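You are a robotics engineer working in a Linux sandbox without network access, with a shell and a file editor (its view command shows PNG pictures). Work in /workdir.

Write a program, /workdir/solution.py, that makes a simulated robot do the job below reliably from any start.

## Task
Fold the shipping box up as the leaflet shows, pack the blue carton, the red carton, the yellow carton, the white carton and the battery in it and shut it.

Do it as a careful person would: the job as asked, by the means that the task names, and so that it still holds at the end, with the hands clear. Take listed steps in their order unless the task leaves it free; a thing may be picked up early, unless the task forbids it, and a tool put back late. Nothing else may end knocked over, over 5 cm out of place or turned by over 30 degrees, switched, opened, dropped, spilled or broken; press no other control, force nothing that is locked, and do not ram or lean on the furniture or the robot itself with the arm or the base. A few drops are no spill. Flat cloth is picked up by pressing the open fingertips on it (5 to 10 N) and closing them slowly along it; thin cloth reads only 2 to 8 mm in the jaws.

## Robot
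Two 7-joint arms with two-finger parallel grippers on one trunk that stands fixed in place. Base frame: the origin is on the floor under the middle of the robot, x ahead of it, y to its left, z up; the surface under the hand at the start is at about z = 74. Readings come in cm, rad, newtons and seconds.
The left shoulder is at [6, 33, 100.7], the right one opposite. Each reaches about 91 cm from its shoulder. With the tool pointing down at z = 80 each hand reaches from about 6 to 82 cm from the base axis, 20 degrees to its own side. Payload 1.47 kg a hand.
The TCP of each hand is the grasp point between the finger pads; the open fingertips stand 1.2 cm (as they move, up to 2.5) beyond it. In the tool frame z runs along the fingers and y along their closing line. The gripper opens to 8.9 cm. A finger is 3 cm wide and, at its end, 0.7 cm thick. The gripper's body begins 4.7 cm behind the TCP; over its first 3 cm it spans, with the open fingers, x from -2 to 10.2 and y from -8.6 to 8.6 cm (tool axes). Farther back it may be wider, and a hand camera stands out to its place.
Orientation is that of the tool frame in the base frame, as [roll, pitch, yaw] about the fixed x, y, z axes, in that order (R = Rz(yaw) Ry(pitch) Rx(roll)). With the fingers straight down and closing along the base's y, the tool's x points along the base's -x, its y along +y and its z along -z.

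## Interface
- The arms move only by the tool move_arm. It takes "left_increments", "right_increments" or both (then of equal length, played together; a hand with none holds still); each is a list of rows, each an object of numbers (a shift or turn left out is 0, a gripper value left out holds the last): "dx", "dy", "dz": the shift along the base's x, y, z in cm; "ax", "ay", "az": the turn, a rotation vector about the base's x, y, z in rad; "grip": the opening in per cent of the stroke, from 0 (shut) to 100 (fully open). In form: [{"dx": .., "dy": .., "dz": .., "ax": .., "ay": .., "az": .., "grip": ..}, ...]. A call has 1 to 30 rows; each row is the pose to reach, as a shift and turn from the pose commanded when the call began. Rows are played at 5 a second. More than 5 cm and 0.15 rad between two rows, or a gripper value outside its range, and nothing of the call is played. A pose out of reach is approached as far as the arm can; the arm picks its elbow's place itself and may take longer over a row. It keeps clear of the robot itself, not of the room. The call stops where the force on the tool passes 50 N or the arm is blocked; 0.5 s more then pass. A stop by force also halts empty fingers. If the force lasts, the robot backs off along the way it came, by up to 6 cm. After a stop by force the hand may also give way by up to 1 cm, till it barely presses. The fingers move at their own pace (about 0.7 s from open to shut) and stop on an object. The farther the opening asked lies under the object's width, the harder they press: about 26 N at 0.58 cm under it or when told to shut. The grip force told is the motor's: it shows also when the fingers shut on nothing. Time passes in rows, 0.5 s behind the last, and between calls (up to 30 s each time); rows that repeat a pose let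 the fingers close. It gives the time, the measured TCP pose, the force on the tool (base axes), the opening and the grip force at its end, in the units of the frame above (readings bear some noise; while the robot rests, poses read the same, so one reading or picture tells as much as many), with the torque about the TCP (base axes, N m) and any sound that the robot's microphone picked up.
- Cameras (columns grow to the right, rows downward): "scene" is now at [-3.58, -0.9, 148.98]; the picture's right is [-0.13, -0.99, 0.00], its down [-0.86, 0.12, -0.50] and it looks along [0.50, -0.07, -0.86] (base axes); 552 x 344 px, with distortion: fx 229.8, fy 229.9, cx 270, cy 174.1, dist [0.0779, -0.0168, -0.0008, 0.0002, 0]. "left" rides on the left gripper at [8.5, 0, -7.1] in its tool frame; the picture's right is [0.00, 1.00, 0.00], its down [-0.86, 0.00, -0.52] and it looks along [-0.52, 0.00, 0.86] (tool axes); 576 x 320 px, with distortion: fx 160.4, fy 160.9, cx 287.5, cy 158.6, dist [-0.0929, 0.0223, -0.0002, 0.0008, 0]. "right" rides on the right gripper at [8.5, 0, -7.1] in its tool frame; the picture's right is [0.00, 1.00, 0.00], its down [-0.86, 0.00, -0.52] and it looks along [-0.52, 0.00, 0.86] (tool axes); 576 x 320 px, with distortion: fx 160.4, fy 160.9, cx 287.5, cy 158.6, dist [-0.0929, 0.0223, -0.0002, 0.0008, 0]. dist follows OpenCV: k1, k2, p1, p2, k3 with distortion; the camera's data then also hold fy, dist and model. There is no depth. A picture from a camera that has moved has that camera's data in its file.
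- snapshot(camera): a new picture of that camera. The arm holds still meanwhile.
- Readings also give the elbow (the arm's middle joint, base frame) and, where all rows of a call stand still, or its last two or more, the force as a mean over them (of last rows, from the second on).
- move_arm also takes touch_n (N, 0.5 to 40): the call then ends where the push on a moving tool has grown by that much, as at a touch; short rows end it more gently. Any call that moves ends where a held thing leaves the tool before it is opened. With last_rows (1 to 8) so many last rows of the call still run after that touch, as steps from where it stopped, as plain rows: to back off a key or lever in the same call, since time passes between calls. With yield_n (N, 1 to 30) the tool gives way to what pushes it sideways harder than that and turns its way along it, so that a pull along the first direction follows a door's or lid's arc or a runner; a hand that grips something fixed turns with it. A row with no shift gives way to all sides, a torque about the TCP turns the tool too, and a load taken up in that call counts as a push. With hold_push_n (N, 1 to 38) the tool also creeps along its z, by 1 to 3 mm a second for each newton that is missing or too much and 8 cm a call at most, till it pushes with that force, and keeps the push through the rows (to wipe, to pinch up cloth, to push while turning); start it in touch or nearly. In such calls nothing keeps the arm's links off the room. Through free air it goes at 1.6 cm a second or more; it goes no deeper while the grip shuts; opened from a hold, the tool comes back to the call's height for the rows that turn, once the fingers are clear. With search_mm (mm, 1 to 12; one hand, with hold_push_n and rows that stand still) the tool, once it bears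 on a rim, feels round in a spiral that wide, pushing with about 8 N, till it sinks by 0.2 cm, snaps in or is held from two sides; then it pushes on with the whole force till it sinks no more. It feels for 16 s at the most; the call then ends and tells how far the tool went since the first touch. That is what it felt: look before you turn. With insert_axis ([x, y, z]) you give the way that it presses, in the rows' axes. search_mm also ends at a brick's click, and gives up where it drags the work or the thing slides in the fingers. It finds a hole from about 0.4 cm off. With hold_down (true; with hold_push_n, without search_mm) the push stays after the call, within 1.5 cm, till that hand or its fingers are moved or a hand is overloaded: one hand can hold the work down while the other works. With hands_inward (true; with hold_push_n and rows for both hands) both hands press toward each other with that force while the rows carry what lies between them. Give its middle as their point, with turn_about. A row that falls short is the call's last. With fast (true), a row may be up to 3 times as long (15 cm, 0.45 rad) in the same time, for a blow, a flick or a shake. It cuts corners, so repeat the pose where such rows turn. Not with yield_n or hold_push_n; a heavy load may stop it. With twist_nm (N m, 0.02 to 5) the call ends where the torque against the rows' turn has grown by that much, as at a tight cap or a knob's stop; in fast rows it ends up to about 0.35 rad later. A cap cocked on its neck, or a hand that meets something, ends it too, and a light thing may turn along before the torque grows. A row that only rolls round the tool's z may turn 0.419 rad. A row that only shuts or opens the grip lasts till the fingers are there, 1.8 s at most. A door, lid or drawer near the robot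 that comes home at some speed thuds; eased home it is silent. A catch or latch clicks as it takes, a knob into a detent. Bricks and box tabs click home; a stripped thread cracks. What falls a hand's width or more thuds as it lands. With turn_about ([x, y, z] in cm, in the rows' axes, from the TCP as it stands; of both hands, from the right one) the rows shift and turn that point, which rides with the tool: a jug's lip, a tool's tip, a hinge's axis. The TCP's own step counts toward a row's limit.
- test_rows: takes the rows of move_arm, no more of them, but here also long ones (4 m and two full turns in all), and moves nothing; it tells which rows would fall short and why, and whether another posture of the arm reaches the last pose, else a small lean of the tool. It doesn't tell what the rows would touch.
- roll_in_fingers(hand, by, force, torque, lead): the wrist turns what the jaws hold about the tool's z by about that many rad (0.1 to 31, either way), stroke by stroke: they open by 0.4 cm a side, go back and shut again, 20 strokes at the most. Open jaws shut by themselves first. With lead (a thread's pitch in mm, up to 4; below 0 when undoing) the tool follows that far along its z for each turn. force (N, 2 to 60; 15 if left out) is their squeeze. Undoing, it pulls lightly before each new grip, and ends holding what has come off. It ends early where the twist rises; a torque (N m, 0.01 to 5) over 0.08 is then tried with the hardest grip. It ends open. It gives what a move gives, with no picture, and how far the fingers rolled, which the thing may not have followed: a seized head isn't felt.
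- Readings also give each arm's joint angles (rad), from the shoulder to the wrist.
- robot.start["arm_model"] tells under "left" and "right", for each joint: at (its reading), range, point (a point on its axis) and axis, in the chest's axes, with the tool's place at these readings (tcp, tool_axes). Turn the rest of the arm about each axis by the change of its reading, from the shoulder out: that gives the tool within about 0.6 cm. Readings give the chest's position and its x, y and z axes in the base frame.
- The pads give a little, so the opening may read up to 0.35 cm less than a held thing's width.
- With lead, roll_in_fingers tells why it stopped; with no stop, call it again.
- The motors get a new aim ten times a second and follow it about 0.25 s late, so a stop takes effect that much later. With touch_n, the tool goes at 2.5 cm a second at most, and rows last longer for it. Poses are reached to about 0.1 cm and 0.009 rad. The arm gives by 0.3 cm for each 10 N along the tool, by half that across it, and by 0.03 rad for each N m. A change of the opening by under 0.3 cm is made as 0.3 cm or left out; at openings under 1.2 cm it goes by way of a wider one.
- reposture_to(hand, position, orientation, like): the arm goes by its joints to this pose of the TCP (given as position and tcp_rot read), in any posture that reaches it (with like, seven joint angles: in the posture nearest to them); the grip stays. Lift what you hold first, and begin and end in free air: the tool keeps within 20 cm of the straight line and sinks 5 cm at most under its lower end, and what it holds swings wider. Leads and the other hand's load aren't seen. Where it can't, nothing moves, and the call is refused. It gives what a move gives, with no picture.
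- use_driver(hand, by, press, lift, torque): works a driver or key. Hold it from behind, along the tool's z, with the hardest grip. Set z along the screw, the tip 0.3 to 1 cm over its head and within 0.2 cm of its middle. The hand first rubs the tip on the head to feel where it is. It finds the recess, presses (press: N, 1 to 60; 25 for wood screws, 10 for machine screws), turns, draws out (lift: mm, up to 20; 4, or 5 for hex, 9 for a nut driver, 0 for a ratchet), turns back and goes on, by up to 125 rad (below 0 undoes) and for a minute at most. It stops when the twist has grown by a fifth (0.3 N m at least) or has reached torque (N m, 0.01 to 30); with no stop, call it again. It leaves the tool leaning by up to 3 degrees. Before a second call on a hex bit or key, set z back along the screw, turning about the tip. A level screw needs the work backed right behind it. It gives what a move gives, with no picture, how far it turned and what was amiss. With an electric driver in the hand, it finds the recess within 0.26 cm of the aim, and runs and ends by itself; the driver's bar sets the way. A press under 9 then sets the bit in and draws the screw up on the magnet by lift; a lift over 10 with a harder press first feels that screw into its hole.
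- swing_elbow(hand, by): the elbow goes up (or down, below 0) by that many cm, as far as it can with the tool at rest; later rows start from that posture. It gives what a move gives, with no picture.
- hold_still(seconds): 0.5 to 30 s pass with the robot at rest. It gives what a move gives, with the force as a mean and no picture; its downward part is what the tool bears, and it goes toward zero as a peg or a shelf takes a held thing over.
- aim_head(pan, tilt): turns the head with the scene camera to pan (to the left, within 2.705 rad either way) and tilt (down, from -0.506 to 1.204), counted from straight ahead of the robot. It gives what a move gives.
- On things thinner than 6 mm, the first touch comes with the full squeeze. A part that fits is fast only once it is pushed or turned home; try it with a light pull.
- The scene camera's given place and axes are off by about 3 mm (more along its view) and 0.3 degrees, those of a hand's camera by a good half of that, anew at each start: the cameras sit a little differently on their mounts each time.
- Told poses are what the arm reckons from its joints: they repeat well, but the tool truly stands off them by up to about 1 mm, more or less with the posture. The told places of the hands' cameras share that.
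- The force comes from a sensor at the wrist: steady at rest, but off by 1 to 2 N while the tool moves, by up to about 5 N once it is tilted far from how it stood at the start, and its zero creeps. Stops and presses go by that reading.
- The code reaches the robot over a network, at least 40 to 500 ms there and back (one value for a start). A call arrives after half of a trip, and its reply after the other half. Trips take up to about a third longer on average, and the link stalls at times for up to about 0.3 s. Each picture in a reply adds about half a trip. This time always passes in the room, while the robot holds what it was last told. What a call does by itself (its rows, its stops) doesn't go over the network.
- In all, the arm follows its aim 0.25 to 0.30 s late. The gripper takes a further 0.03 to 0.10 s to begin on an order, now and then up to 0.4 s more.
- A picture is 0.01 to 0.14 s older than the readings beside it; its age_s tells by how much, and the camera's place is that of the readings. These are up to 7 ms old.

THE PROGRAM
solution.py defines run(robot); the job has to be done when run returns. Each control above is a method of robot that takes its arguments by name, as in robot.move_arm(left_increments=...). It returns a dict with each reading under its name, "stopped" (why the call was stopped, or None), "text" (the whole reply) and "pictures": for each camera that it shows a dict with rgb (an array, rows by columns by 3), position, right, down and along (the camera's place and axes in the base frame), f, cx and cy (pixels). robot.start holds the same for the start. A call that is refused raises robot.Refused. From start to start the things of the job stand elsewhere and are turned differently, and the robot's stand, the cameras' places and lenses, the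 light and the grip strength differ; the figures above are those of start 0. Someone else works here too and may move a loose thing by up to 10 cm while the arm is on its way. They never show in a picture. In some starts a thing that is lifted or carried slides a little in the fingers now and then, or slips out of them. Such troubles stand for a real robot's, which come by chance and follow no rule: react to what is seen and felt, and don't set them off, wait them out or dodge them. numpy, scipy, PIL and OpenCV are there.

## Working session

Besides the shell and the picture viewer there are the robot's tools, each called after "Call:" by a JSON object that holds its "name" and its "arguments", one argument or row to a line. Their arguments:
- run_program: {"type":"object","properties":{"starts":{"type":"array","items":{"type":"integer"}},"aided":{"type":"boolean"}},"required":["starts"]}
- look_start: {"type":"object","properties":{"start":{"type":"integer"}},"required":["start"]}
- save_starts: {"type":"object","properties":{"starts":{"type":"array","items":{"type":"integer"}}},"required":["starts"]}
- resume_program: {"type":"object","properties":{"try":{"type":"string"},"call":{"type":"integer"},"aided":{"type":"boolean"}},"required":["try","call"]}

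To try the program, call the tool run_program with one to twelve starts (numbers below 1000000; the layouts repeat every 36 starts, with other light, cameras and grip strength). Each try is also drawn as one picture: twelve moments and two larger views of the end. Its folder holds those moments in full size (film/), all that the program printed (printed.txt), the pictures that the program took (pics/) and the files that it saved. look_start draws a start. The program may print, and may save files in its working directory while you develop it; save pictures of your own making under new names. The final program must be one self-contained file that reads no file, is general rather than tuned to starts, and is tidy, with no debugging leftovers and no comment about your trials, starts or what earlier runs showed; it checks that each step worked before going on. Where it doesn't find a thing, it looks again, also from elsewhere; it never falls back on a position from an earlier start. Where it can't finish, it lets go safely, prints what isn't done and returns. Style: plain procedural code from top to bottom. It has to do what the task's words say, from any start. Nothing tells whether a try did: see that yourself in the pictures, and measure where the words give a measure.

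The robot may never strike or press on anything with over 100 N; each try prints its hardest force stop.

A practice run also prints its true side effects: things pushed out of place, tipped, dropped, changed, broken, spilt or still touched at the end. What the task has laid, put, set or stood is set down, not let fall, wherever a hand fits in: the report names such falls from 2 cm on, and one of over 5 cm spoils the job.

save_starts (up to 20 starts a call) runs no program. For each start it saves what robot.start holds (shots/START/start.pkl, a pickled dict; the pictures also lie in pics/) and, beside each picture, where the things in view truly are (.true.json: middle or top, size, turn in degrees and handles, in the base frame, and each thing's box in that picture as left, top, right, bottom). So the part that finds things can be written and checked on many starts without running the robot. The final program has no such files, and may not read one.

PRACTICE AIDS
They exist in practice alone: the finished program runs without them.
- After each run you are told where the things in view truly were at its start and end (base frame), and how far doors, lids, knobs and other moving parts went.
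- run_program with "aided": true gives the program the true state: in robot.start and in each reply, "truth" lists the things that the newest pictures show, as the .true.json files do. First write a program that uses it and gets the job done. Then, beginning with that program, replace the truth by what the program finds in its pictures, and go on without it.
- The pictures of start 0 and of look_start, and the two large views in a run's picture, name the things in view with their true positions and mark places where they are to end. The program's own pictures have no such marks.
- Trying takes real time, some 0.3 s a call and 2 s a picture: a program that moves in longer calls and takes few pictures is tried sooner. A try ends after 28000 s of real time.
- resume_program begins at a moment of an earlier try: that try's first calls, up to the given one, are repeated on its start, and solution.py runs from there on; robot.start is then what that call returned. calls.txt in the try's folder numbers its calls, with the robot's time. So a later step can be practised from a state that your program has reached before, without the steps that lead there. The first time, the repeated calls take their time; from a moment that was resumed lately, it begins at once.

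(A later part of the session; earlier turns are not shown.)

```bash
cd /workdir; ls; ls tools; wc -l src/*.py; cat tools/build.sh
```

```text
__pycache__
exp.py
lib0.py
lib1.py
lib2.py
pics
runs
shots
solution.py
src
start0
steps.py
tools
view
build.sh
cam.py
dry.py
ds.py
ears.py
fake.py
fake2.py
flap.py
front.py
inc.sh
kin.py
lay.py
leaf.py
lifts.py
margins.py
mont.py
moves.py
p.sh
parts.py
rect.py
replay.py
res.sh
room.py
showlook.py
sil.py
sub.py
summ.py
t.sh
v1.py
v2.py
v3.py
v4.py
   271 src/a_motion.py
   128 src/b_model.py
   847 src/c_steps.py
   432 src/v_vision.py
   146 src/x_aided.py
   123 src/x_dev.py
    27 src/y_resume.py
    32 src/z_try.py
  2006 total
#!/bin/bash
# build.sh dev|try|final [stop_at]
cd /workdir
MAIN="src/a_motion.py src/b_model.py src/v_vision.py src/c_steps.py"
if [ "$1" = dev ]; then (cat $MAIN; echo; echo "STOP_AT = '$2'"; cat src/x_dev.py) > solution.py; fi
if [ "$1" = try ]; then (cat $MAIN; echo; echo "STOP_AT = '$2'"; cat src/x_dev.py src/y_resume.py src/z_try.py) > solution.py; fi
if [ "$1" = final ]; then cat $MAIN | grep -v "^ *stage(what)$" > solution.py; fi
python -m py_compile solution.py && wc -l solution.py
```

```bash
cd /workdir; cat src/v_vision.py
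```

```text
# ---------------------------------------------------------------- pictures as maps of the table

PITCH, PLANE = 0.25, TABLE + 1
MAP_X, MAP_Y = np.meshgrid(np.arange(10, 110, PITCH), np.arange(-70, 70, PITCH))
MAP_CORNER, WHOLE_MAP = np.array([MAP_X[0, 0], MAP_Y[0, 0]]), np.s_[0:, 0:]


def picture_axes(picture):
    return np.array([picture["right"], picture["down"], picture["along"]], float)


def pixels(picture, points):
    """Where points of the base frame show in a picture; those out of its sight get a place outside it."""
    x, y, depth = np.moveaxis((points - picture["position"]) @ picture_axes(picture).T, -1, 0)
    depth = np.maximum(depth, 0.05 + np.hypot(x, y) / 3)
    x, y = x / depth, y / depth
    k1, k2, p1, p2, k3 = picture["dist"]
    r2 = x * x + y * y
    gain = 1 + r2 * (k1 + r2 * (k2 + r2 * k3))
    gain = np.where(r2 < (picture["cx"] ** 2 + picture["cy"] ** 2) * 1.3 / picture["f"] ** 2, gain, 2)
    return np.stack([picture["cx"] + picture["f"] * (x * gain + 2 * p1 * x * y + p2 * (r2 + 2 * x * x)),
                     picture["cy"] + picture["fy"] * (y * gain + 2 * p2 * x * y + p1 * (r2 + 2 * y * y))], -1)


def own_gripper(picture, s):
    """The part of a hand camera's picture that its own fingers and gripper fill."""
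    hidden = np.zeros(picture["rgb"].shape[:2], np.uint8)
    hidden[int(picture["cy"] + 0.58 * picture["fy"]):] = 1
    position, rotation = measured(s)
    gap = reading(s, "finger_gap")
    end = position + fingertip(rotation, gap)
    for side in (-1, 1):
        for rings in (((-0.2, 1.2), (3.6, 1.7)), ((3.0, 1.7), (4.5, 3.2), (7, 5.0))):
            corners = [(x, side * (gap / 2 + out), -back) for back, thick in rings
                       for out in (-0.25, thick) for x in (-1.7, 1.7)]
            cv2.fillConvexPoly(hidden, cv2.convexHull(np.int32(pixels(picture, end + corners @ rotation.T))), 1)
    return hidden


def arm_cover(picture, s):
    """The part of a picture that an arm and its hand may fill."""
    covered = np.zeros(picture["rgb"].shape[:2], np.uint8)
    position, rotation = measured(s)
    joints = shoulder(s), np.array(reading(s, "elbow")), position - 27 * rotation[:, 2], position - 15 * rotation[:, 2]
    balls = [(point, 1.8) for point in hand_points((position, rotation, reading(s, "finger_gap")))]
    balls += [(point, radius) for a, b, radius in zip(joints, joints[1:], (10, 9, 6)) for point in np.linspace(a, b, 12)]
    for point, radius in balls:
        depth = (point - picture["position"]) @ picture["along"]
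        if depth > radius:
            centre = np.int32(pixels(picture, point))
            cv2.circle(covered, centre.tolist(), int(radius * picture["f"] / depth), 1, -1)
    return covered


def mat_colour(chroma):
    """The colour of the green mat, which is the greenest thing that takes up much of the picture."""
    greenness = -chroma @ [2, 1]
    colour = np.median(chroma[greenness > np.percentile(greenness, 90)], axis=0)
    for _ in range(3):
        colour = np.median(chroma[np.linalg.norm(chroma - colour, axis=1) < 0.08], axis=0)
    return colour


def unclipped(rgb):
    """A picture whose red, where it is burnt out, is made good from how far the blue falls short of the green."""
    red, green, blue = cv2.split(rgb.astype(np.float32))
    guess = green * np.minimum(green / (blue + 1), 1.7) ** 0.6
    return cv2.merge([np.where(red > 245, np.maximum(red, guess), red), green, blue])


def mount_error(axes, error):
    """A camera's shift and rotation in the base frame, from shifts along and turns about its own axes."""
    return error[:3] @ axes, turn(error[3:] @ axes, 1)


def make_view(camera, picture):
    """Throws a picture on to the table and sorts its colours, which are measured against those of the mat."""
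    shift, rotation = mount_error(picture_axes(picture), S.mount[camera])
    picture = {**picture, "position": picture["position"] + shift,
               **dict(zip(("right", "down", "along"), picture_axes(picture) @ rotation.T))}
    rgb = cv2.GaussianBlur(unclipped(picture["rgb"]), (0, 0), 0.7)
    where = np.float32(pixels(picture, np.dstack([MAP_X, MAP_Y, np.full_like(MAP_X, PLANE)])))
    open_view = MAP_X > S.table_front + 1.2
    for s in HAND:
        if camera == HAND[s]:
            rgb[own_gripper(picture, s) > 0] = np.nan
        else:
            open_view &= cv2.remap(arm_cover(picture, s), where, None, cv2.INTER_NEAREST) == 0
    log = np.log(cv2.remap(rgb, where, None, cv2.INTER_LINEAR, borderValue=[np.nan] * 3) + 3)
    seen, chroma = np.isfinite(log[..., 1]), log[..., [0, 2]] - log[..., [1]]
    if camera not in S.mat_colour:
        S.mat_colour[camera] = mat_colour(chroma[seen])
    red, blue = np.moveaxis(chroma - S.mat_colour[camera], -1, 0)
    # Tan runs from 0 on the mat to 1 on the card, and tint is what lies off that line.
    tan, tint = 2.52 * red - 1.43 * blue, 0.49 * red + 0.87 * blue
    on_line = np.abs(tint + 0.05 * np.maximum(tan - 1, 0)) < 0.085
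    neutral = (np.hypot(red - 0.15, blue - 0.11) < 0.115) & open_view
    mat, grey = on_line & (np.abs(tan) < 0.58), neutral & (MAP_Y < S.mat_edge + 1)
    light = log[..., 1] - np.median(log[mat | grey, 1]) if (mat | grey).any() else log[..., 1]
    # A black thing adds little colour to the pixels along its edge, which are told by their darkness instead.
    neutral |= mat & (light < -0.3) & ndimage.binary_dilation(neutral & ~grey & (light < -0.4), iterations=2)
    table = mat & ~neutral & (light > -0.9) | grey & (np.abs(light + 0.1) < 0.5)
    masks = {
        "mat": mat & table,
        "table": table,
        "card": on_line & (tan > 0.58) & (tan < 2.1) & (light > -1.4) & (MAP_X > S.table_front + 1.2),
        "neutral": neutral & ~table,
        "blue carton": (red < 0) & (blue > 0.3),
        "red carton": (red > 0.55) & (blue > -0.14),
        "yellow carton": (blue < -0.55) & (red < 0.7) & (tint < -0.25) & (light > -1.1),
        "white carton": neutral & ~table & (light > 0.2),
        "battery": neutral & ~table & (light < 0.2),
    }
    eye = np.array(picture["position"], float)
    return SimpleNamespace(camera=camera, eye=eye, axes=picture_axes(picture), seen=seen, light=light, masks=masks,
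                           weight=(picture["f"] / (eye[2] - TABLE) / 5.5) ** 2)


def map_places(view, points):
    """The columns and rows of a view's map at which points show."""
    rise = np.maximum(view.eye[2] - points[..., 2:], 1)
    return (view.eye[:2] + (points[..., :2] - view.eye[:2]) * (view.eye[2] - PLANE) / rise - MAP_CORNER) / PITCH


def window(centre, reach):
    """The rows and columns of the maps that lie round a place."""
    low, high = ((np.array(centre[:2]) + way - MAP_CORNER) / PITCH for way in (-reach, reach))
    return tuple(slice(int(np.clip(low[k], 0, size - 8)), int(np.clip(high[k], 8, size)))
                 for k, size in zip((1, 0), MAP_X.shape))


def draw(view, solids, cut, fineness=1):
    """A window of a view's map that tells by number which convex solid shows where.  Solids are given by corners."""
    image = np.zeros(np.multiply(MAP_X[cut].shape, fineness), np.uint8)
    for number, corners in enumerate(solids, 1):
        places = (map_places(view, corners) - (cut[1].start, cut[0].start) + 0.5) * fineness - 0.5
        cv2.fillConvexPoly(image, cv2.convexHull(np.int32(places * 16)), number, shift=4)
    return image


def silhouette(view, solids, cut):
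    """How much of each cell of a window the solids cover."""
    covered = np.minimum(draw(view, solids, cut, 3), 1) * np.uint8(9)
    return cv2.resize(covered, MAP_X[cut].shape[::-1], interpolation=cv2.INTER_AREA).astype(np.float32) / 9


def evidence(view, thing, cut=WHOLE_MAP):
    """A map that is 1 where a view shows the thing's colour, -1 where it shows bare ground, and 0 elsewhere."""
    floor, rim = (draw(view, [to_base([(u, v, z) for u in us for v in (-half, half)])], cut) > 0
                  for us, half, z in (((-8, 8), 10, 1), ((-6.2, 6.6), 8.8, 5)))
    bare = view.masks["table"][cut] | view.masks["card"][cut] & floor & rim
    return np.float32(np.where(view.masks[thing][cut], 1, -1.0 * bare))


def align(views, thing, solids_of, start, spread, cut):
    """Adjusts the figures that place a thing, each within about its spread, until its silhouettes fit the views."""
    start, spread = np.array(start, float), np.array(spread, float)
    figures, shown = start.copy(), [evidence(view, thing, cut) for view in views]
    for blur in (1.2, 0.8, 0.5, 0.3, 0.3, 0.2, 0.2):
        nudges = np.diag(np.maximum(spread * blur / 3, np.minimum(spread, 0.1)))
        matrix, vector = np.diag(spread ** -2.0), (start - figures) / spread ** 2
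        for view, seen in zip(views, shown):
            def cover(nudge):
                return silhouette(view, solids_of(figures + nudge, view), cut)

            def smooth(image):
                return cv2.GaussianBlur(image * np.abs(seen), (0, 0), blur / PITCH).ravel()

            slopes = np.array([smooth(cover(nudge) - cover(-nudge)) / (2 * nudge.sum()) for nudge in nudges])
            gain = 4 * view.weight * blur
            matrix += gain * slopes @ slopes.T
            vector += gain * slopes @ smooth((seen + 1) / 2 - cover(0))
        figures += np.linalg.solve(matrix, vector)
    return figures


def halo(cover):
    """The cells that lie just outside a silhouette."""
    distance = ndimage.distance_transform_edt(cover < 0.5) * PITCH
    return (distance > 0.5) & (distance < 1.6)


def search(views, thing, solids_at, centre, size, yaws, count=1):
    """The likeliest places (x, y, yaw) of a thing, found by sliding its silhouettes at a centre over the maps."""
    cut = window(centre, size)
    anchor = np.round((np.array(centre[:2]) - MAP_CORNER) / PITCH).astype(int) - (cut[1].start, cut[0].start)
    shown, scores = [min(view.weight, 1) ** 0.5 * evidence(view, thing) for view in views], []
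    for yaw in yaws:
        covers = [silhouette(view, solids_at(*centre[:2], yaw), cut) for view in views]
        patterns = [cover / cover.sum() - halo(cover) / halo(cover).sum() / 2 for cover in covers]
        scores.append(sum(cv2.filter2D(seen, -1, pattern, anchor=tuple(anchor), borderType=cv2.BORDER_CONSTANT)
                          for seen, pattern in zip(shown, patterns)))
    best, places = np.max(scores, axis=0), []
    for _ in range(count):
        cell = np.unravel_index(best.argmax(), best.shape)
        places.append((MAP_X[cell], MAP_Y[cell], yaws[np.argmax([score[cell] for score in scores])]))
        best[np.hypot(MAP_X - MAP_X[cell], MAP_Y - MAP_Y[cell]) < 5] = -np.inf
    return places


def shares(view, thing, solids, cut):
    """The shares of a silhouette that show the thing and bare ground, and the same of the cells just outside it."""
    cover, seen = silhouette(view, solids, cut), evidence(view, thing, cut)
    return [(seen[cells] == value).sum() / max(1, cells.sum()) for cells in (cover > 0.5, halo(cover)) for value in (1, -1)]


# ---------------------------------------------------------------- looking

LEVELS = np.arange(1, 24)


def look(*cameras):
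    """Views from new pictures.  The space through which they show the table is noted as free."""
    views = [make_view(camera, heed(S.robot.snapshot(camera=camera))["pictures"][camera]) for camera in cameras]
    for view in views:
        bare = ndimage.grey_erosion(ndimage.grey_closing(np.uint8(view.masks["table"]), 4), 3)
        for free, height in zip(S.free, LEVELS[LEVELS < view.eye[2] - TABLE - 3]):
            places = map_places(view, np.dstack([MAP_X, MAP_Y, np.full_like(MAP_X, TABLE + height)]))
            free |= cv2.remap(bare, np.float32(places), None, cv2.INTER_NEAREST) > 0
    return views


def clutter_heights(cells):
    """How high anything may stand at these places, for all that the pictures so far have shown."""
    heights = np.cumprod(~S.free, axis=0).sum(0) * (MAP_X > S.table_front + 2)
    heights = np.float32(np.where(heights > 0, heights + 0.5, 0))
    return cv2.remap(heights, np.float32((cells - MAP_CORNER) / PITCH), None, cv2.INTER_NEAREST)


def box_solids(place, fold):
    frames = panel_frames((*place[:3], 0), fold)
    return [frames[name][0] + corners @ frames[name][1].T for name, corners in CORNERS.items()]


def box_window():
    return window(to_base((7, 0, 0)), 32)


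def likeness(views, fold):
    """How well a folding of the box explains the views: by its outline, and by the light and dark of its panels."""
    solids, cut, total = sorted(box_solids(S.box, fold), key=lambda corners: corners[:, 2].mean()), box_window(), 0
    for view in views:
        panels, card = draw(view, solids, cut), view.masks["card"][cut]
        # White tells most against a panel, since a leaflet behind the box has drawings in the colour of the card.
        outline = (1 * card - view.masks["table"][cut] - 3 * view.masks["white carton"][cut])[panels > 0].sum()
        sums, counts = np.bincount(panels[card], view.light[cut][card]), np.bincount(panels[card])
        total += view.weight * PITCH ** 2 * (outline + 4 * (sums ** 2 / np.maximum(counts, 1)).sum())
    return total


def locked():
    """The panels that are held fast once both tabs of the front wall have clicked home."""
    return FRONT if S.clicks >= 2 else ()


def flap_fits(fold):
    """Whether the lid's flap lies on one side of the front wall or above it, rather than through it."""
    shift, rotation = panel_frames((0, 0, 0), fold)["lid flap"]
    u, _, z = (shift + GRIDS["lid flap"] @ rotation.T).T
    return not ((np.abs(u + 7.1) < 0.4) & (z < TABLE + 4.3)).any()


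def read_creases(views, creases):
    """Finds the angles of these creases.  Where the views leave one open, it stays as it was expected."""
    expected = np.array([S.fold[name] for name in creases])

    def merit(angles):
        fold = {**S.fold, **dict(zip(creases, angles))}
        return likeness(views, fold) - min(3, abs(angles - expected).sum() / 5) if flap_fits(fold) else -np.inf

    limits = {"wall top": 0, "left side": 80, "right side": 80, "lid flap": 120}
    choices = [(0, 20, 40, 96) if "ear" in name else range(0, limits.get(name, 100) + 1, 10) for name in creases]
    best = max([expected, *map(np.array, itertools.product(*choices))], key=merit)
    best = max((best + step for step in itertools.product((0, -3, 3, -6, 6), repeat=len(creases))), key=merit)
    S.fold.update(zip(creases, np.maximum(best, 0)))


def fit_box(views):
    """Refines the box's place, with the angles of the panels that stand free.  Returns whether it fits the views."""
    free = [name for name, angle in S.fold.items() if angle > 12 and name not in locked() and "ear" not in name]

    def solids_of(figures, _=None):
        return box_solids(figures, {**S.fold, **dict(zip(free, figures[3:]))})

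    start = [*S.box[:3], *[S.fold[name] for name in free]]
    figures = align(views, "card", solids_of, start, [1, 1, 2] + [3] * len(free), box_window())
    S.box = (*figures[:3], 0.0)
    S.fold.update(zip(free, figures[3:]))
    card, table, card_beside, _ = np.average([shares(view, "card", solids_of(figures), box_window()) for view in views],
                                             axis=0, weights=[view.weight for view in views])
    return card > 0.2 and table < 0.07 * card and card_beside < 0.12


def find_box(views, yaws):
    """Searches the views for the box, wherever it has got to."""
    for _ in range(2):
        S.box = (*search(views, "card", lambda *place: box_solids(place, S.fold), S.box, 40, yaws)[0], 0.0)
        yaws = S.box[2] + np.arange(-6, 7, 3)


def look_at_box(*creases):
    """Finds out where the box and the items are now, and how far these groups of creases are bent."""
    views = look("scene", *[HAND[s] for s in free_hands()])
    place, fold = S.box, {**S.fold, **dict.fromkeys(locked(), 90)}
    for lost in (False, True):
        S.box, S.fold = place, dict(fold)
        if lost:
            find_box(views, place[2] + np.arange(-40, 41, 8))
        for group in creases:
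            if group[0] not in locked():
                read_creases(views, group)
        if fit_box(views):
            break
    else:
        S.box, S.fold = place, fold
        raise Snag("the box does not look as it should")
    found, S.box = S.box, place
    note_box(found)
    for name in ITEMS:
        if not in_box(name):
            track_item(views, name)


def item_solids(name, x, y, yaw, heights=(0, 1)):
    size = ITEMS[name][0]
    corners = np.array(list(itertools.product((-0.5, 0.5), (-0.5, 0.5), heights))) * size
    return [corners @ turn(Z, yaw).T + (x, y, TABLE + ground(x, y))]


def fit_item(views, name, place, anew=False):
    """Refines a guess at an item's place, and notes it if the views bear it out."""
    # Shade and gloss blur the line between white and black, which counts only when the item is found anew.
    cut, colour = window(place, 10), "neutral" if name in ("white carton", "battery") else name
    place = align(views, colour, lambda figures, _: item_solids(name, *figures), place[:3], [1.5, 1.5, 15], cut)
    solids = item_solids(name, *place)
    item, bare, item_beside, bare_beside = np.transpose([shares(view, colour, solids, cut) for view in views])
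    plain = (item > 0.45) & (item_beside < 0.15) & (bare_beside > 0.4)
    if anew:
        plain &= [shares(view, name, solids, cut)[0] > 0.35 for view in views]
        plain &= all(np.hypot(*(place[:2] - other[:2])) > 2 for other in S.items.values())
    if not plain.any() or bare.max() > 0.6:
        return False
    S.items[name] = (*place, ITEMS[name][0])
    return True


def track_item(views, name):
    """Returns whether the views show an item.  One that is merely hidden is taken to lie where it lay."""
    if name in S.items:
        place = S.items[name][:3]
        if fit_item(views, name, place):
            return True
        if max(shares(view, name, item_solids(name, *place), window(place, 10))[1] for view in views) < 0.7:
            return False
        del S.items[name]
    guesses = search(views, name, lambda *place: item_solids(name, *place, (0.5,)), S.box, 8, np.arange(0, 180, 15), 3)
    return any(fit_item(views, name, guess, anew=True) for guess in guesses)


def look_at_item(s, name):
    """A close look at an item and at its neighbours.  Returns whether it has been seen."""
    views, place = look(HAND[s]), S.items[name][:2]
    near = [other for other, item in S.items.items() if np.hypot(*np.subtract(item[:2], place)) < 9]
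    return name in [other for other in near if track_item(views, other)]


def watch(s, point, height=15):
    """Takes a hand from beside the box to where its camera sees a point of the table."""
    away = (point - shoulder(s)) * [1, 1, 0]
    camera, distance = bearing(away), np.linalg.norm(away)
    tilt = np.interp(distance, [32, 44], [0, 20])
    pose = watch_pose(shoulder(s) + level(camera) * np.clip(distance - tilt / 4, 28, 68), camera, height, tilt)
    play({s: [shifted(park_pose(s), 5 * Z), shifted(pose, (20 - height) * Z), pose]})


def find_items():
    """Looks over the table from more and more places until every item has been seen."""
    for ahead, aside in ((20, 22), (5, 30), (-6, 22), (28, 30), (0, 5)):
        for s in HAND:
            if len(S.items) < len(ITEMS):
                watch(s, np.array([min(S.box[0] + ahead, 74), S.box[1] + aside * s, TABLE]), 17)
                views = look("scene", HAND[s])
                for name in ITEMS:
                    track_item(views, name)
                play({s: shifted(S.aim[s], 3 * Z)})
                park(s)


def find_table(view):
    """Notes the table's front edge and the right edge of the mat, beyond which the table is grey."""
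    mat = ndimage.binary_opening(view.masks["mat"], np.ones((12, 12)))
    if not mat.any():
        raise Stuck("the table is not in sight")
    stretch = (view.eye[2] - TABLE) / (view.eye[2] - PLANE)
    S.table_front, S.mat_edge = view.eye[:2] + stretch * ([MAP_X[mat].min(), MAP_Y[mat].min()] - view.eye[:2])


def calibrate(views):
    """Finds how the cameras truly sit on their mounts, from views of the flat blank at two turns of each wrist."""
    cameras = list(S.mount)

    def solids_of(figures, view):
        shift, rotation = mount_error(view.axes, figures[3:].reshape(-1, 6)[cameras.index(view.camera)])
        return [view.eye + (corners - view.eye - shift) @ rotation for corners in box_solids(figures, S.fold)]

    spread = np.ravel([np.array([1, 1, 1.7, 1, 1, 1]) * (0.3 if camera == "scene" else 0.17) for camera in cameras])
    figures = align(views, "card", solids_of, [*S.box[:3], *0 * spread], [1, 1, 2, *spread], box_window())
    if max(shares(view, "card", solids_of(figures, view), box_window())[1] for view in views) > 0.04:
        raise Snag("the blank has moved between the views")
    S.box, S.mount = (*figures[:3], 0.0), dict(zip(cameras, figures[3:].reshape(-1, 6)))


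def survey():
    """Finds the table and the flat blank, and calibrates the cameras on the blank."""
    S.mount = {camera: np.zeros(6) for camera in S.mount}
    pictures = {camera: S.robot.snapshot(camera=camera)["pictures"][camera] for camera in S.mount}
    find_table(make_view("scene", pictures["scene"]))
    find_box([make_view(*picture) for picture in pictures.items()], np.arange(-64, 65, 8))
    play({s: with_gap(S.aim[s], 0) for s in HAND})
    for s in HAND:
        set_posture(s, park_pose(s))
    views = look(*S.mount)
    if not fit_box(views):
        raise Snag("the blank has not been found")
    for s in HAND:
        play({s: watch_pose(to_base((4, 0, 0)) + 8 * s * V, -90 * s, 17)})
        views += look(HAND[s])
        park(s)
    calibrate(views)
    S.blank = np.array(S.box)
    S.free[:, draw(SimpleNamespace(eye=1e4 * Z), box_solids(S.box, S.fold), WHOLE_MAP) > 0] = True
```

```bash
cd /workdir; cat src/a_motion.py src/b_model.py
```

```text
"""Folds the shipping box as its leaflet shows, packs four cartons and a battery in it and shuts it.

Lengths are in cm and angles in degrees.  Most places are given in the box frame: its origin lies on the table under
the middle of the box's floor, u points to the lid, v to the left and z up.  A hand is named by its side, LEFT (+1) or
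RIGHT (-1).  A pose is a tuple of the TCP's position and rotation in the base frame and the opening of the jaws.
"""
import itertools
import re
from types import SimpleNamespace

import cv2
import numpy as np
from scipy import ndimage
from scipy.spatial.transform import Rotation

LEFT, RIGHT = 1, -1
HAND = {LEFT: "left", RIGHT: "right"}
U, V, Z = np.eye(3)
TABLE = 74.0
STROKE = 8.88
FINGERS_DOWN = np.diag([-1.0, 1.0, -1.0])
ELBOW_UP = [0.24, -0.36, 0.0, 2.3, 0.0, 1.2, 0.24]

# The things to pack: size, place in the box (u, v) and the direction of their long side there.
ITEMS = {
    "blue carton": ((8.8, 3.0, 2.1), (0.3, -5.4), 0),
    "red carton": ((8.8, 3.0, 2.1), (0.3, 5.4), 0),
    "yellow carton": ((5.8, 2.4, 1.8), (1.0, 0.0), 90),
    "white carton": ((5.2, 2.7, 2.0), (-2.85, 0.0), 90),
    "battery": ((4.8, 2.6, 1.7), (4.85, 0.0), 90),
}

# What the robot knows at present: its last reply, the poses it has commanded, and where the things are.
S = SimpleNamespace()


class Snag(Exception):
    """A step went wrong in a way that a new look and another go may mend."""


class FellShort(Snag):
    """An arm did not get to its pose, though nothing stopped it."""


class Stuck(Exception):
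    """The job cannot be finished."""


# ---------------------------------------------------------------- geometry

def sind(angle):
    return np.sin(np.radians(angle))


def cosd(angle):
    return np.cos(np.radians(angle))


def wrap(angle, period=360):
    return (angle + period / 2) % period - period / 2


def bearing(vector):
    return np.degrees(np.arctan2(vector[1], vector[0]))


def level(angle):
    """The level unit vector with this bearing."""
    return np.array([cosd(angle), sind(angle), 0.0])


def slope(angle):
    """The unit vector that rises from u by this angle."""
    return np.array([cosd(angle), 0.0, sind(angle)])


def turn(axis, angle):
    return cv2.Rodrigues(np.radians(angle) * np.asarray(axis, float))[0]


def frame(x, y, yaw, tilt=0.0):
    """Origin and axes of a thing on the table.  A tilt tips the box over its front edge, or (below 0) the lid's crease."""
    flat = turn(Z, yaw)
    axes = flat @ turn(V, -tilt)
    return np.array([x, y, TABLE]) + (axes - flat) @ U * (7.3 if tilt > 0 else -12.0), axes


def to_base(points):
    origin, axes = frame(*S.box)
    return origin + np.asarray(points, float) @ axes.T


def to_box(points):
    origin, axes = frame(*S.box)
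    return (np.asarray(points, float) - origin) @ axes


def lean(toward=0, tilt=0, camera=0):
    """Tool rotation: fingers down, the hand camera at that bearing, and the wrist tilted toward another."""
    return turn(level(toward + 90), tilt) @ turn(Z, camera + 180) @ FINGERS_DOWN


def fingertip(rotation, gap, finger=None):
    """From the TCP to the point between the fingertips, or to the tip of the pad that lies toward `finger`."""
    length = np.interp(gap, [0, 0.89, 2.22, 4.44, 6.66, STROKE], [2.45, 2.51, 2.53, 2.37, 1.96, 1.23])
    side = 0 if finger is None else np.sign(rotation[:, 1] @ finger)
    return rotation @ [0, side * gap / 2, length]


def tip(point, rotation, gap=0.0, finger=None):
    """The pose that puts the fingertips at a point, with point and rotation given in the box frame."""
    return to_base(point - fingertip(rotation, gap, finger)), frame(*S.box)[1] @ rotation, gap


def with_gap(pose, gap):
    return pose[0], pose[1], gap


def shifted(pose, shift):
    return pose[0] + frame(*S.box)[1] @ shift, pose[1], pose[2]


def raised(s, height):
    """The hand's pose, moved straight up until the TCP is at least that high over the table."""
    position, rotation, gap = S.aim[s]
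    return position + Z * max(0, TABLE + height - position[2]), rotation, gap


def shoulder(s):
    return np.array([6.0, 33.0 * s, 100.7])


def overreach(s, pose):
    """How far a pose lies beyond what the arm reaches with some bend left in its elbow."""
    arm = pose[0] - 27 * pose[1][:, 2] - shoulder(s)
    along = arm @ pose[1][:, 2]
    return np.hypot(along, np.sqrt(arm @ arm - along ** 2) - 7.6) - 62.5


# ---------------------------------------------------------------- readings and motion

def heed(reply):
    """Counts the clicks that a reply reports, and returns it."""
    S.clicks += sum(line.count("click") for line in reply["text"].splitlines() if line.startswith("heard"))
    return reply


def reading(s, name):
    return S.reply[f"{HAND[s]}_{name}"]


def measured(s):
    return np.array(reading(s, "position"), float), Rotation.from_euler("xyz", reading(s, "tcp_rot")).as_matrix()


def tip_place(s, finger=None):
    position, rotation = measured(s)
    return to_box(position) + fingertip(frame(*S.box)[1].T @ rotation, reading(s, "finger_gap"), finger)


def force(s):
    """The force on the tool, in the box frame."""
    return np.array(reading(s, "force"), float) @ frame(*S.box)[1]


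def resync(s):
    """Takes the commanded pose from the measured one, allowing for how the arm gives under its load."""
    position, rotation = measured(s)
    load = np.array(reading(s, "force"), float)
    S.aim[s] = position - 0.05 * load * (np.linalg.norm(load) > 3), rotation, S.aim[s][2]


def make_rows(paths, step):
    """Fills in the way points of one or both hands with poses near enough to each other to be rows."""
    paths = {s: path if isinstance(path, list) else [path] for s, path in paths.items()}
    rows = [{s: S.aim[s] for s in paths}]
    for i in range(max(len(path) for path in paths.values())):
        start, legs, count = rows[-1], {}, 1
        for s, path in paths.items():
            position, rotation, gap = path[min(i, len(path) - 1)]
            spin = Rotation.from_matrix(rotation @ start[s][1].T).as_rotvec()
            legs[s] = position - start[s][0], spin, gap - start[s][2]
            count = max(count, np.linalg.norm(legs[s][0]) / step, np.linalg.norm(spin) / 0.14, abs(legs[s][2]) / 1.8)
        count = int(np.ceil(count))
        for part in np.arange(1, count + 1) / count:
            rows.append({s: (start[s][0] + part * shift, Rotation.from_rotvec(part * spin).as_matrix() @ start[s][1],
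                             start[s][2] + part * opening) for s, (shift, spin, opening) in legs.items()})
    return rows[1:]


def increment(s, pose):
    spin = Rotation.from_matrix(pose[1] @ S.aim[s][1].T).as_rotvec()
    values = [*(pose[0] - S.aim[s][0]), *spin, np.clip(100 * pose[2] / STROKE, 0, 100)]
    return dict(zip(("dx", "dy", "dz", "ax", "ay", "az", "grip"), map(float, values)))


def play(paths, step=4.0, touch=None, carrying=False):
    """Moves one or both hands through their way points.  Returns whether a touch ended the move early."""
    rows = make_rows(paths, step)
    while rows:
        count = 1
        while count < min(30, len(rows)) and all(np.trace(rows[count][s][1] @ S.aim[s][1].T) > -0.8 for s in paths):
            count += 1
        call = {f"{HAND[s]}_increments": [increment(s, row[s]) for row in rows[:count]] for s in paths}
        if touch:
            call["touch_n"] = touch
        S.reply = heed(S.robot.move_arm(**call))
        stop = S.reply["stopped"]
        in_row = re.search(r"stopped in row (\d+)", S.reply["text"])
        if stop and in_row:
            count = max(1, min(count, int(in_row.group(1))))
        S.aim.update(rows[count - 1])
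        rows = rows[count:]
        short = [s for s in paths
                 if np.linalg.norm(measured(s)[0] - S.aim[s][0]) > 0.8 + 0.1 * np.linalg.norm(force(s))]
        if not stop and not short:
            continue
        last = dict(S.aim)
        for s in HAND if stop else short:
            resync(s)
        if not stop:
            raise FellShort("an arm fell short of its pose")
        if "left the tool" in stop and not carrying:
            # Card that slides off a finger is reported like a lost load: both hands take up their poses again.
            play(last, step)
        elif touch and "as was asked" in stop:
            return True
        else:
            raise Snag(stop)
    return False


def wait(seconds):
    S.reply = heed(S.robot.hold_still(seconds=seconds))


def set_posture(s, pose, like=ELBOW_UP):
    """Goes to a pose in free air by the joints, with the elbow up and the wrist unwound."""
    angles = Rotation.from_matrix(pose[1]).as_euler("xyz")
    try:
        S.reply = S.robot.reposture_to(hand=HAND[s], position=pose[0].tolist(), orientation=angles.tolist(), like=like)
    except S.robot.Refused:
        play({s: with_gap(pose, S.aim[s][2])})
    resync(s)


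def watch_pose(point, camera, height, tilt=20):
    """Fingertips that high over a point of the table (base frame), the camera looking down at that bearing from them."""
    rotation = lean(camera + 180, tilt, camera)
    return np.array([point[0], point[1], TABLE + height]) - fingertip(rotation, 0), rotation, 0.0


def park_pose(s):
    return watch_pose((S.box[0] + 1, S.box[1] + 21 * s), 0, 17)


def free_hands():
    return [s for s in HAND if not S.holder or s != S.holder[0]]


def park(*hands):
    """Takes hands up and beside the box, where their cameras see it and they are out of each other's way."""
    try:
        play({s: [raised(s, 13), with_gap(park_pose(s), S.aim[s][2]), park_pose(s)] for s in hands})
    except FellShort:
        play({s: with_gap(S.aim[s], 0) for s in hands})
    for s in hands:
        resync(s)
        wound = max(abs(reading(s, "joint angles")[k]) for k in (2, 4)) > 0.7
        if wound or np.linalg.norm(S.aim[s][0] - park_pose(s)[0]) > 1:
            set_posture(s, park_pose(s))

# ---------------------------------------------------------------- the box as panels and creases

def make_panels():
    """Each panel's parent, a point on its crease, the bearing in which it leaves the crease, and its outline."""
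    def both_halves(half):
        return half + [(u, -v) for u, v in reversed(half)]

    panels = {
        "floor": (None, (0, 0), 0, both_halves([(-7.15, 9.15), (7.15, 9.15)])),
        "front wall": ("floor", (-7.15, 0), 180, both_halves([(-11.97, 9.2), (-7.15, 9.2)])),
        "wall top": ("front wall", (-11.97, 0), 180, both_halves([(-12.66, 9.0), (-11.97, 9.0)])),
        "inner wall": ("wall top", (-12.66, 0), 180, both_halves([(-17.42, 8.6), (-12.66, 8.9)])),
        "back wall": ("floor", (7.15, 0), 0, both_halves([(7.15, 9.2), (11.95, 9.2)])),
        "lid": ("back wall", (11.95, 0), 0, both_halves([(11.95, 8.8), (25.25, 8.8)])),
        "lid flap": ("lid", (25.25, 0), 0, both_halves([(25.25, 8.2), (29.5, 7.2)])),
    }
    for s, side in HAND.items():
        for name, parent, crease, out, outline in (
                ("side", "floor", (0, 9.15), 90, [(-6.9, 9.15), (-6.9, 14.0), (6.9, 14.0), (6.9, 9.15)]),
                ("front ear", f"{side} side", (-6.82, 0), 180,
                 [(-12.85, 9.35), (-12.85, 12.9), (-10.8, 13.8), (-6.82, 13.85), (-6.82, 9.35)]),
                ("back ear", f"{side} side", (6.82, 0), 0,
                 [(6.82, 9.35), (6.82, 13.85), (10.5, 13.85), (12.45, 12.9), (12.45, 9.35)]),
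                ("lid wing", "lid", (0, 8.76), 90,
                 [(12.6, 8.76), (13.1, 10.2), (14.5, 11.4), (17.2, 12.8), (23.2, 12.8), (24.7, 8.76)])):
            panels[f"{side} {name}"] = parent, (crease[0], crease[1] * s), out * s, [(u, v * s) for u, v in outline][::s]
    return panels


PANELS = make_panels()
FRONT = "front wall", "wall top", "inner wall", "left side", "right side", "left front ear", "right front ear"
HALF_CARD = 0.15
CORNERS = {name: np.array([(u, v, z) for u, v in outline for z in (-HALF_CARD, HALF_CARD)])
           for name, (*_, outline) in PANELS.items()}


def panel_frames(place, fold):
    """For each panel the shift and rotation that take its points on the flat blank to the base frame."""
    origin, axes = frame(*place)
    frames = {None: (origin + HALF_CARD * axes[:, 2], axes)}
    for name, (parent, crease, out, _) in PANELS.items():
        shift, rotation = frames[parent]
        bend, pivot = turn(level(out - 90), fold[name]), np.array([*crease, 0])
        frames[name] = shift + rotation @ (pivot - bend @ pivot), rotation @ bend
    return frames


def panel_grid(name, pitch):
    """Points spread over a panel of the flat blank."""
    outline = np.array(PANELS[name][3], np.float32)
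    low, high = outline.min(0) + 0.05, outline.max(0) - 0.05
    us, vs = (np.linspace(a, b, int((b - a) / pitch) + 2) for a, b in zip(low, high))
    return np.array([(u, v, 0) for u in us for v in vs if cv2.pointPolygonTest(outline, (u, v), False) >= 0])


GRIDS = {name: panel_grid(name, 0.7) for name in PANELS}


def box_points():
    frames = panel_frames(S.box, S.fold)
    return np.vstack([frames[name][0] + grid @ frames[name][1].T for name, grid in GRIDS.items()])


def ground(x, y):
    """The height of what an item at this place lies on."""
    u, v, _ = to_box((x, y, TABLE))
    return 2 * HALF_CARD if abs(u) < 7 and abs(v) < 9 else 0.0


def in_box(name):
    return name in S.items and ground(*S.items[name][:2]) > 0


def note_box(place):
    """Notes a new place (x, y, yaw, tilt) of the box, which has taken its contents along."""
    packed = {name: (to_box((*item[:2], TABLE)), item[2] - S.box[2]) for name, item in S.items.items() if in_box(name)}
    S.box = tuple(place)
    for name, (point, skew) in packed.items():
        S.items[name] = (*to_base(point)[:2], place[2] + skew, S.items[name][3])


# ---------------------------------------------------------------- what stands in the way

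CELL, CELLS = 0.5, 121


def map_cells(centre):
    steps = (np.arange(CELLS) - CELLS // 2) * CELL
    return np.stack(np.meshgrid(centre[0] + steps, centre[1] + steps, indexing="ij"), -1)


def cell_of(centre, points):
    return tuple(np.clip(np.round((points[:, :2] - centre) / CELL).astype(int) + CELLS // 2, 0, CELLS - 1).T)


def footprint(cells, name, margin):
    x, y, yaw, size = S.items[name]
    local = np.abs((cells - (x, y)) @ turn(Z, yaw)[:2, :2])
    return (local < np.array(size[:2]) / 2 + margin).all(-1)


def height_map(name):
    """How high things stand round an item, which is itself left out."""
    centre = np.array(S.items[name][:2])
    cells = map_cells(centre)
    heights = clutter_heights(cells)
    for other in S.items:
        heights[footprint(cells, other, 1.3)] = 0
    for other in set(S.items) - {name}:
        heights[footprint(cells, other, 0)] = S.items[other][3][2] + ground(*S.items[other][:2])
    card = box_points()
    card = card[card[:, 2] > TABLE + 1]
    np.maximum.at(heights, cell_of(centre, card), card[:, 2] - TABLE)
    return centre, heights, ndimage.maximum_filter(heights, 3), ndimage.maximum_filter(heights, 7)


def collisions(heights, points):
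    """A measure of how many of the points are in or near something."""
    cells, z = cell_of(heights[0], points), points[:, 2] - TABLE
    inside, near = (z < heights[2][cells]).sum(), ((z < heights[3][cells] + 1) & (heights[3][cells] > 0)).sum()
    return np.sqrt(inside) + 0.1 * np.sqrt(near) + (z < 0.1).sum()


def elbow_room(heights, point):
    """The distance from a point to the nearest thing."""
    taken = map_cells(heights[0])[heights[1] > 0]
    return np.linalg.norm(taken - point[:2], axis=1).min() if len(taken) else np.inf
```

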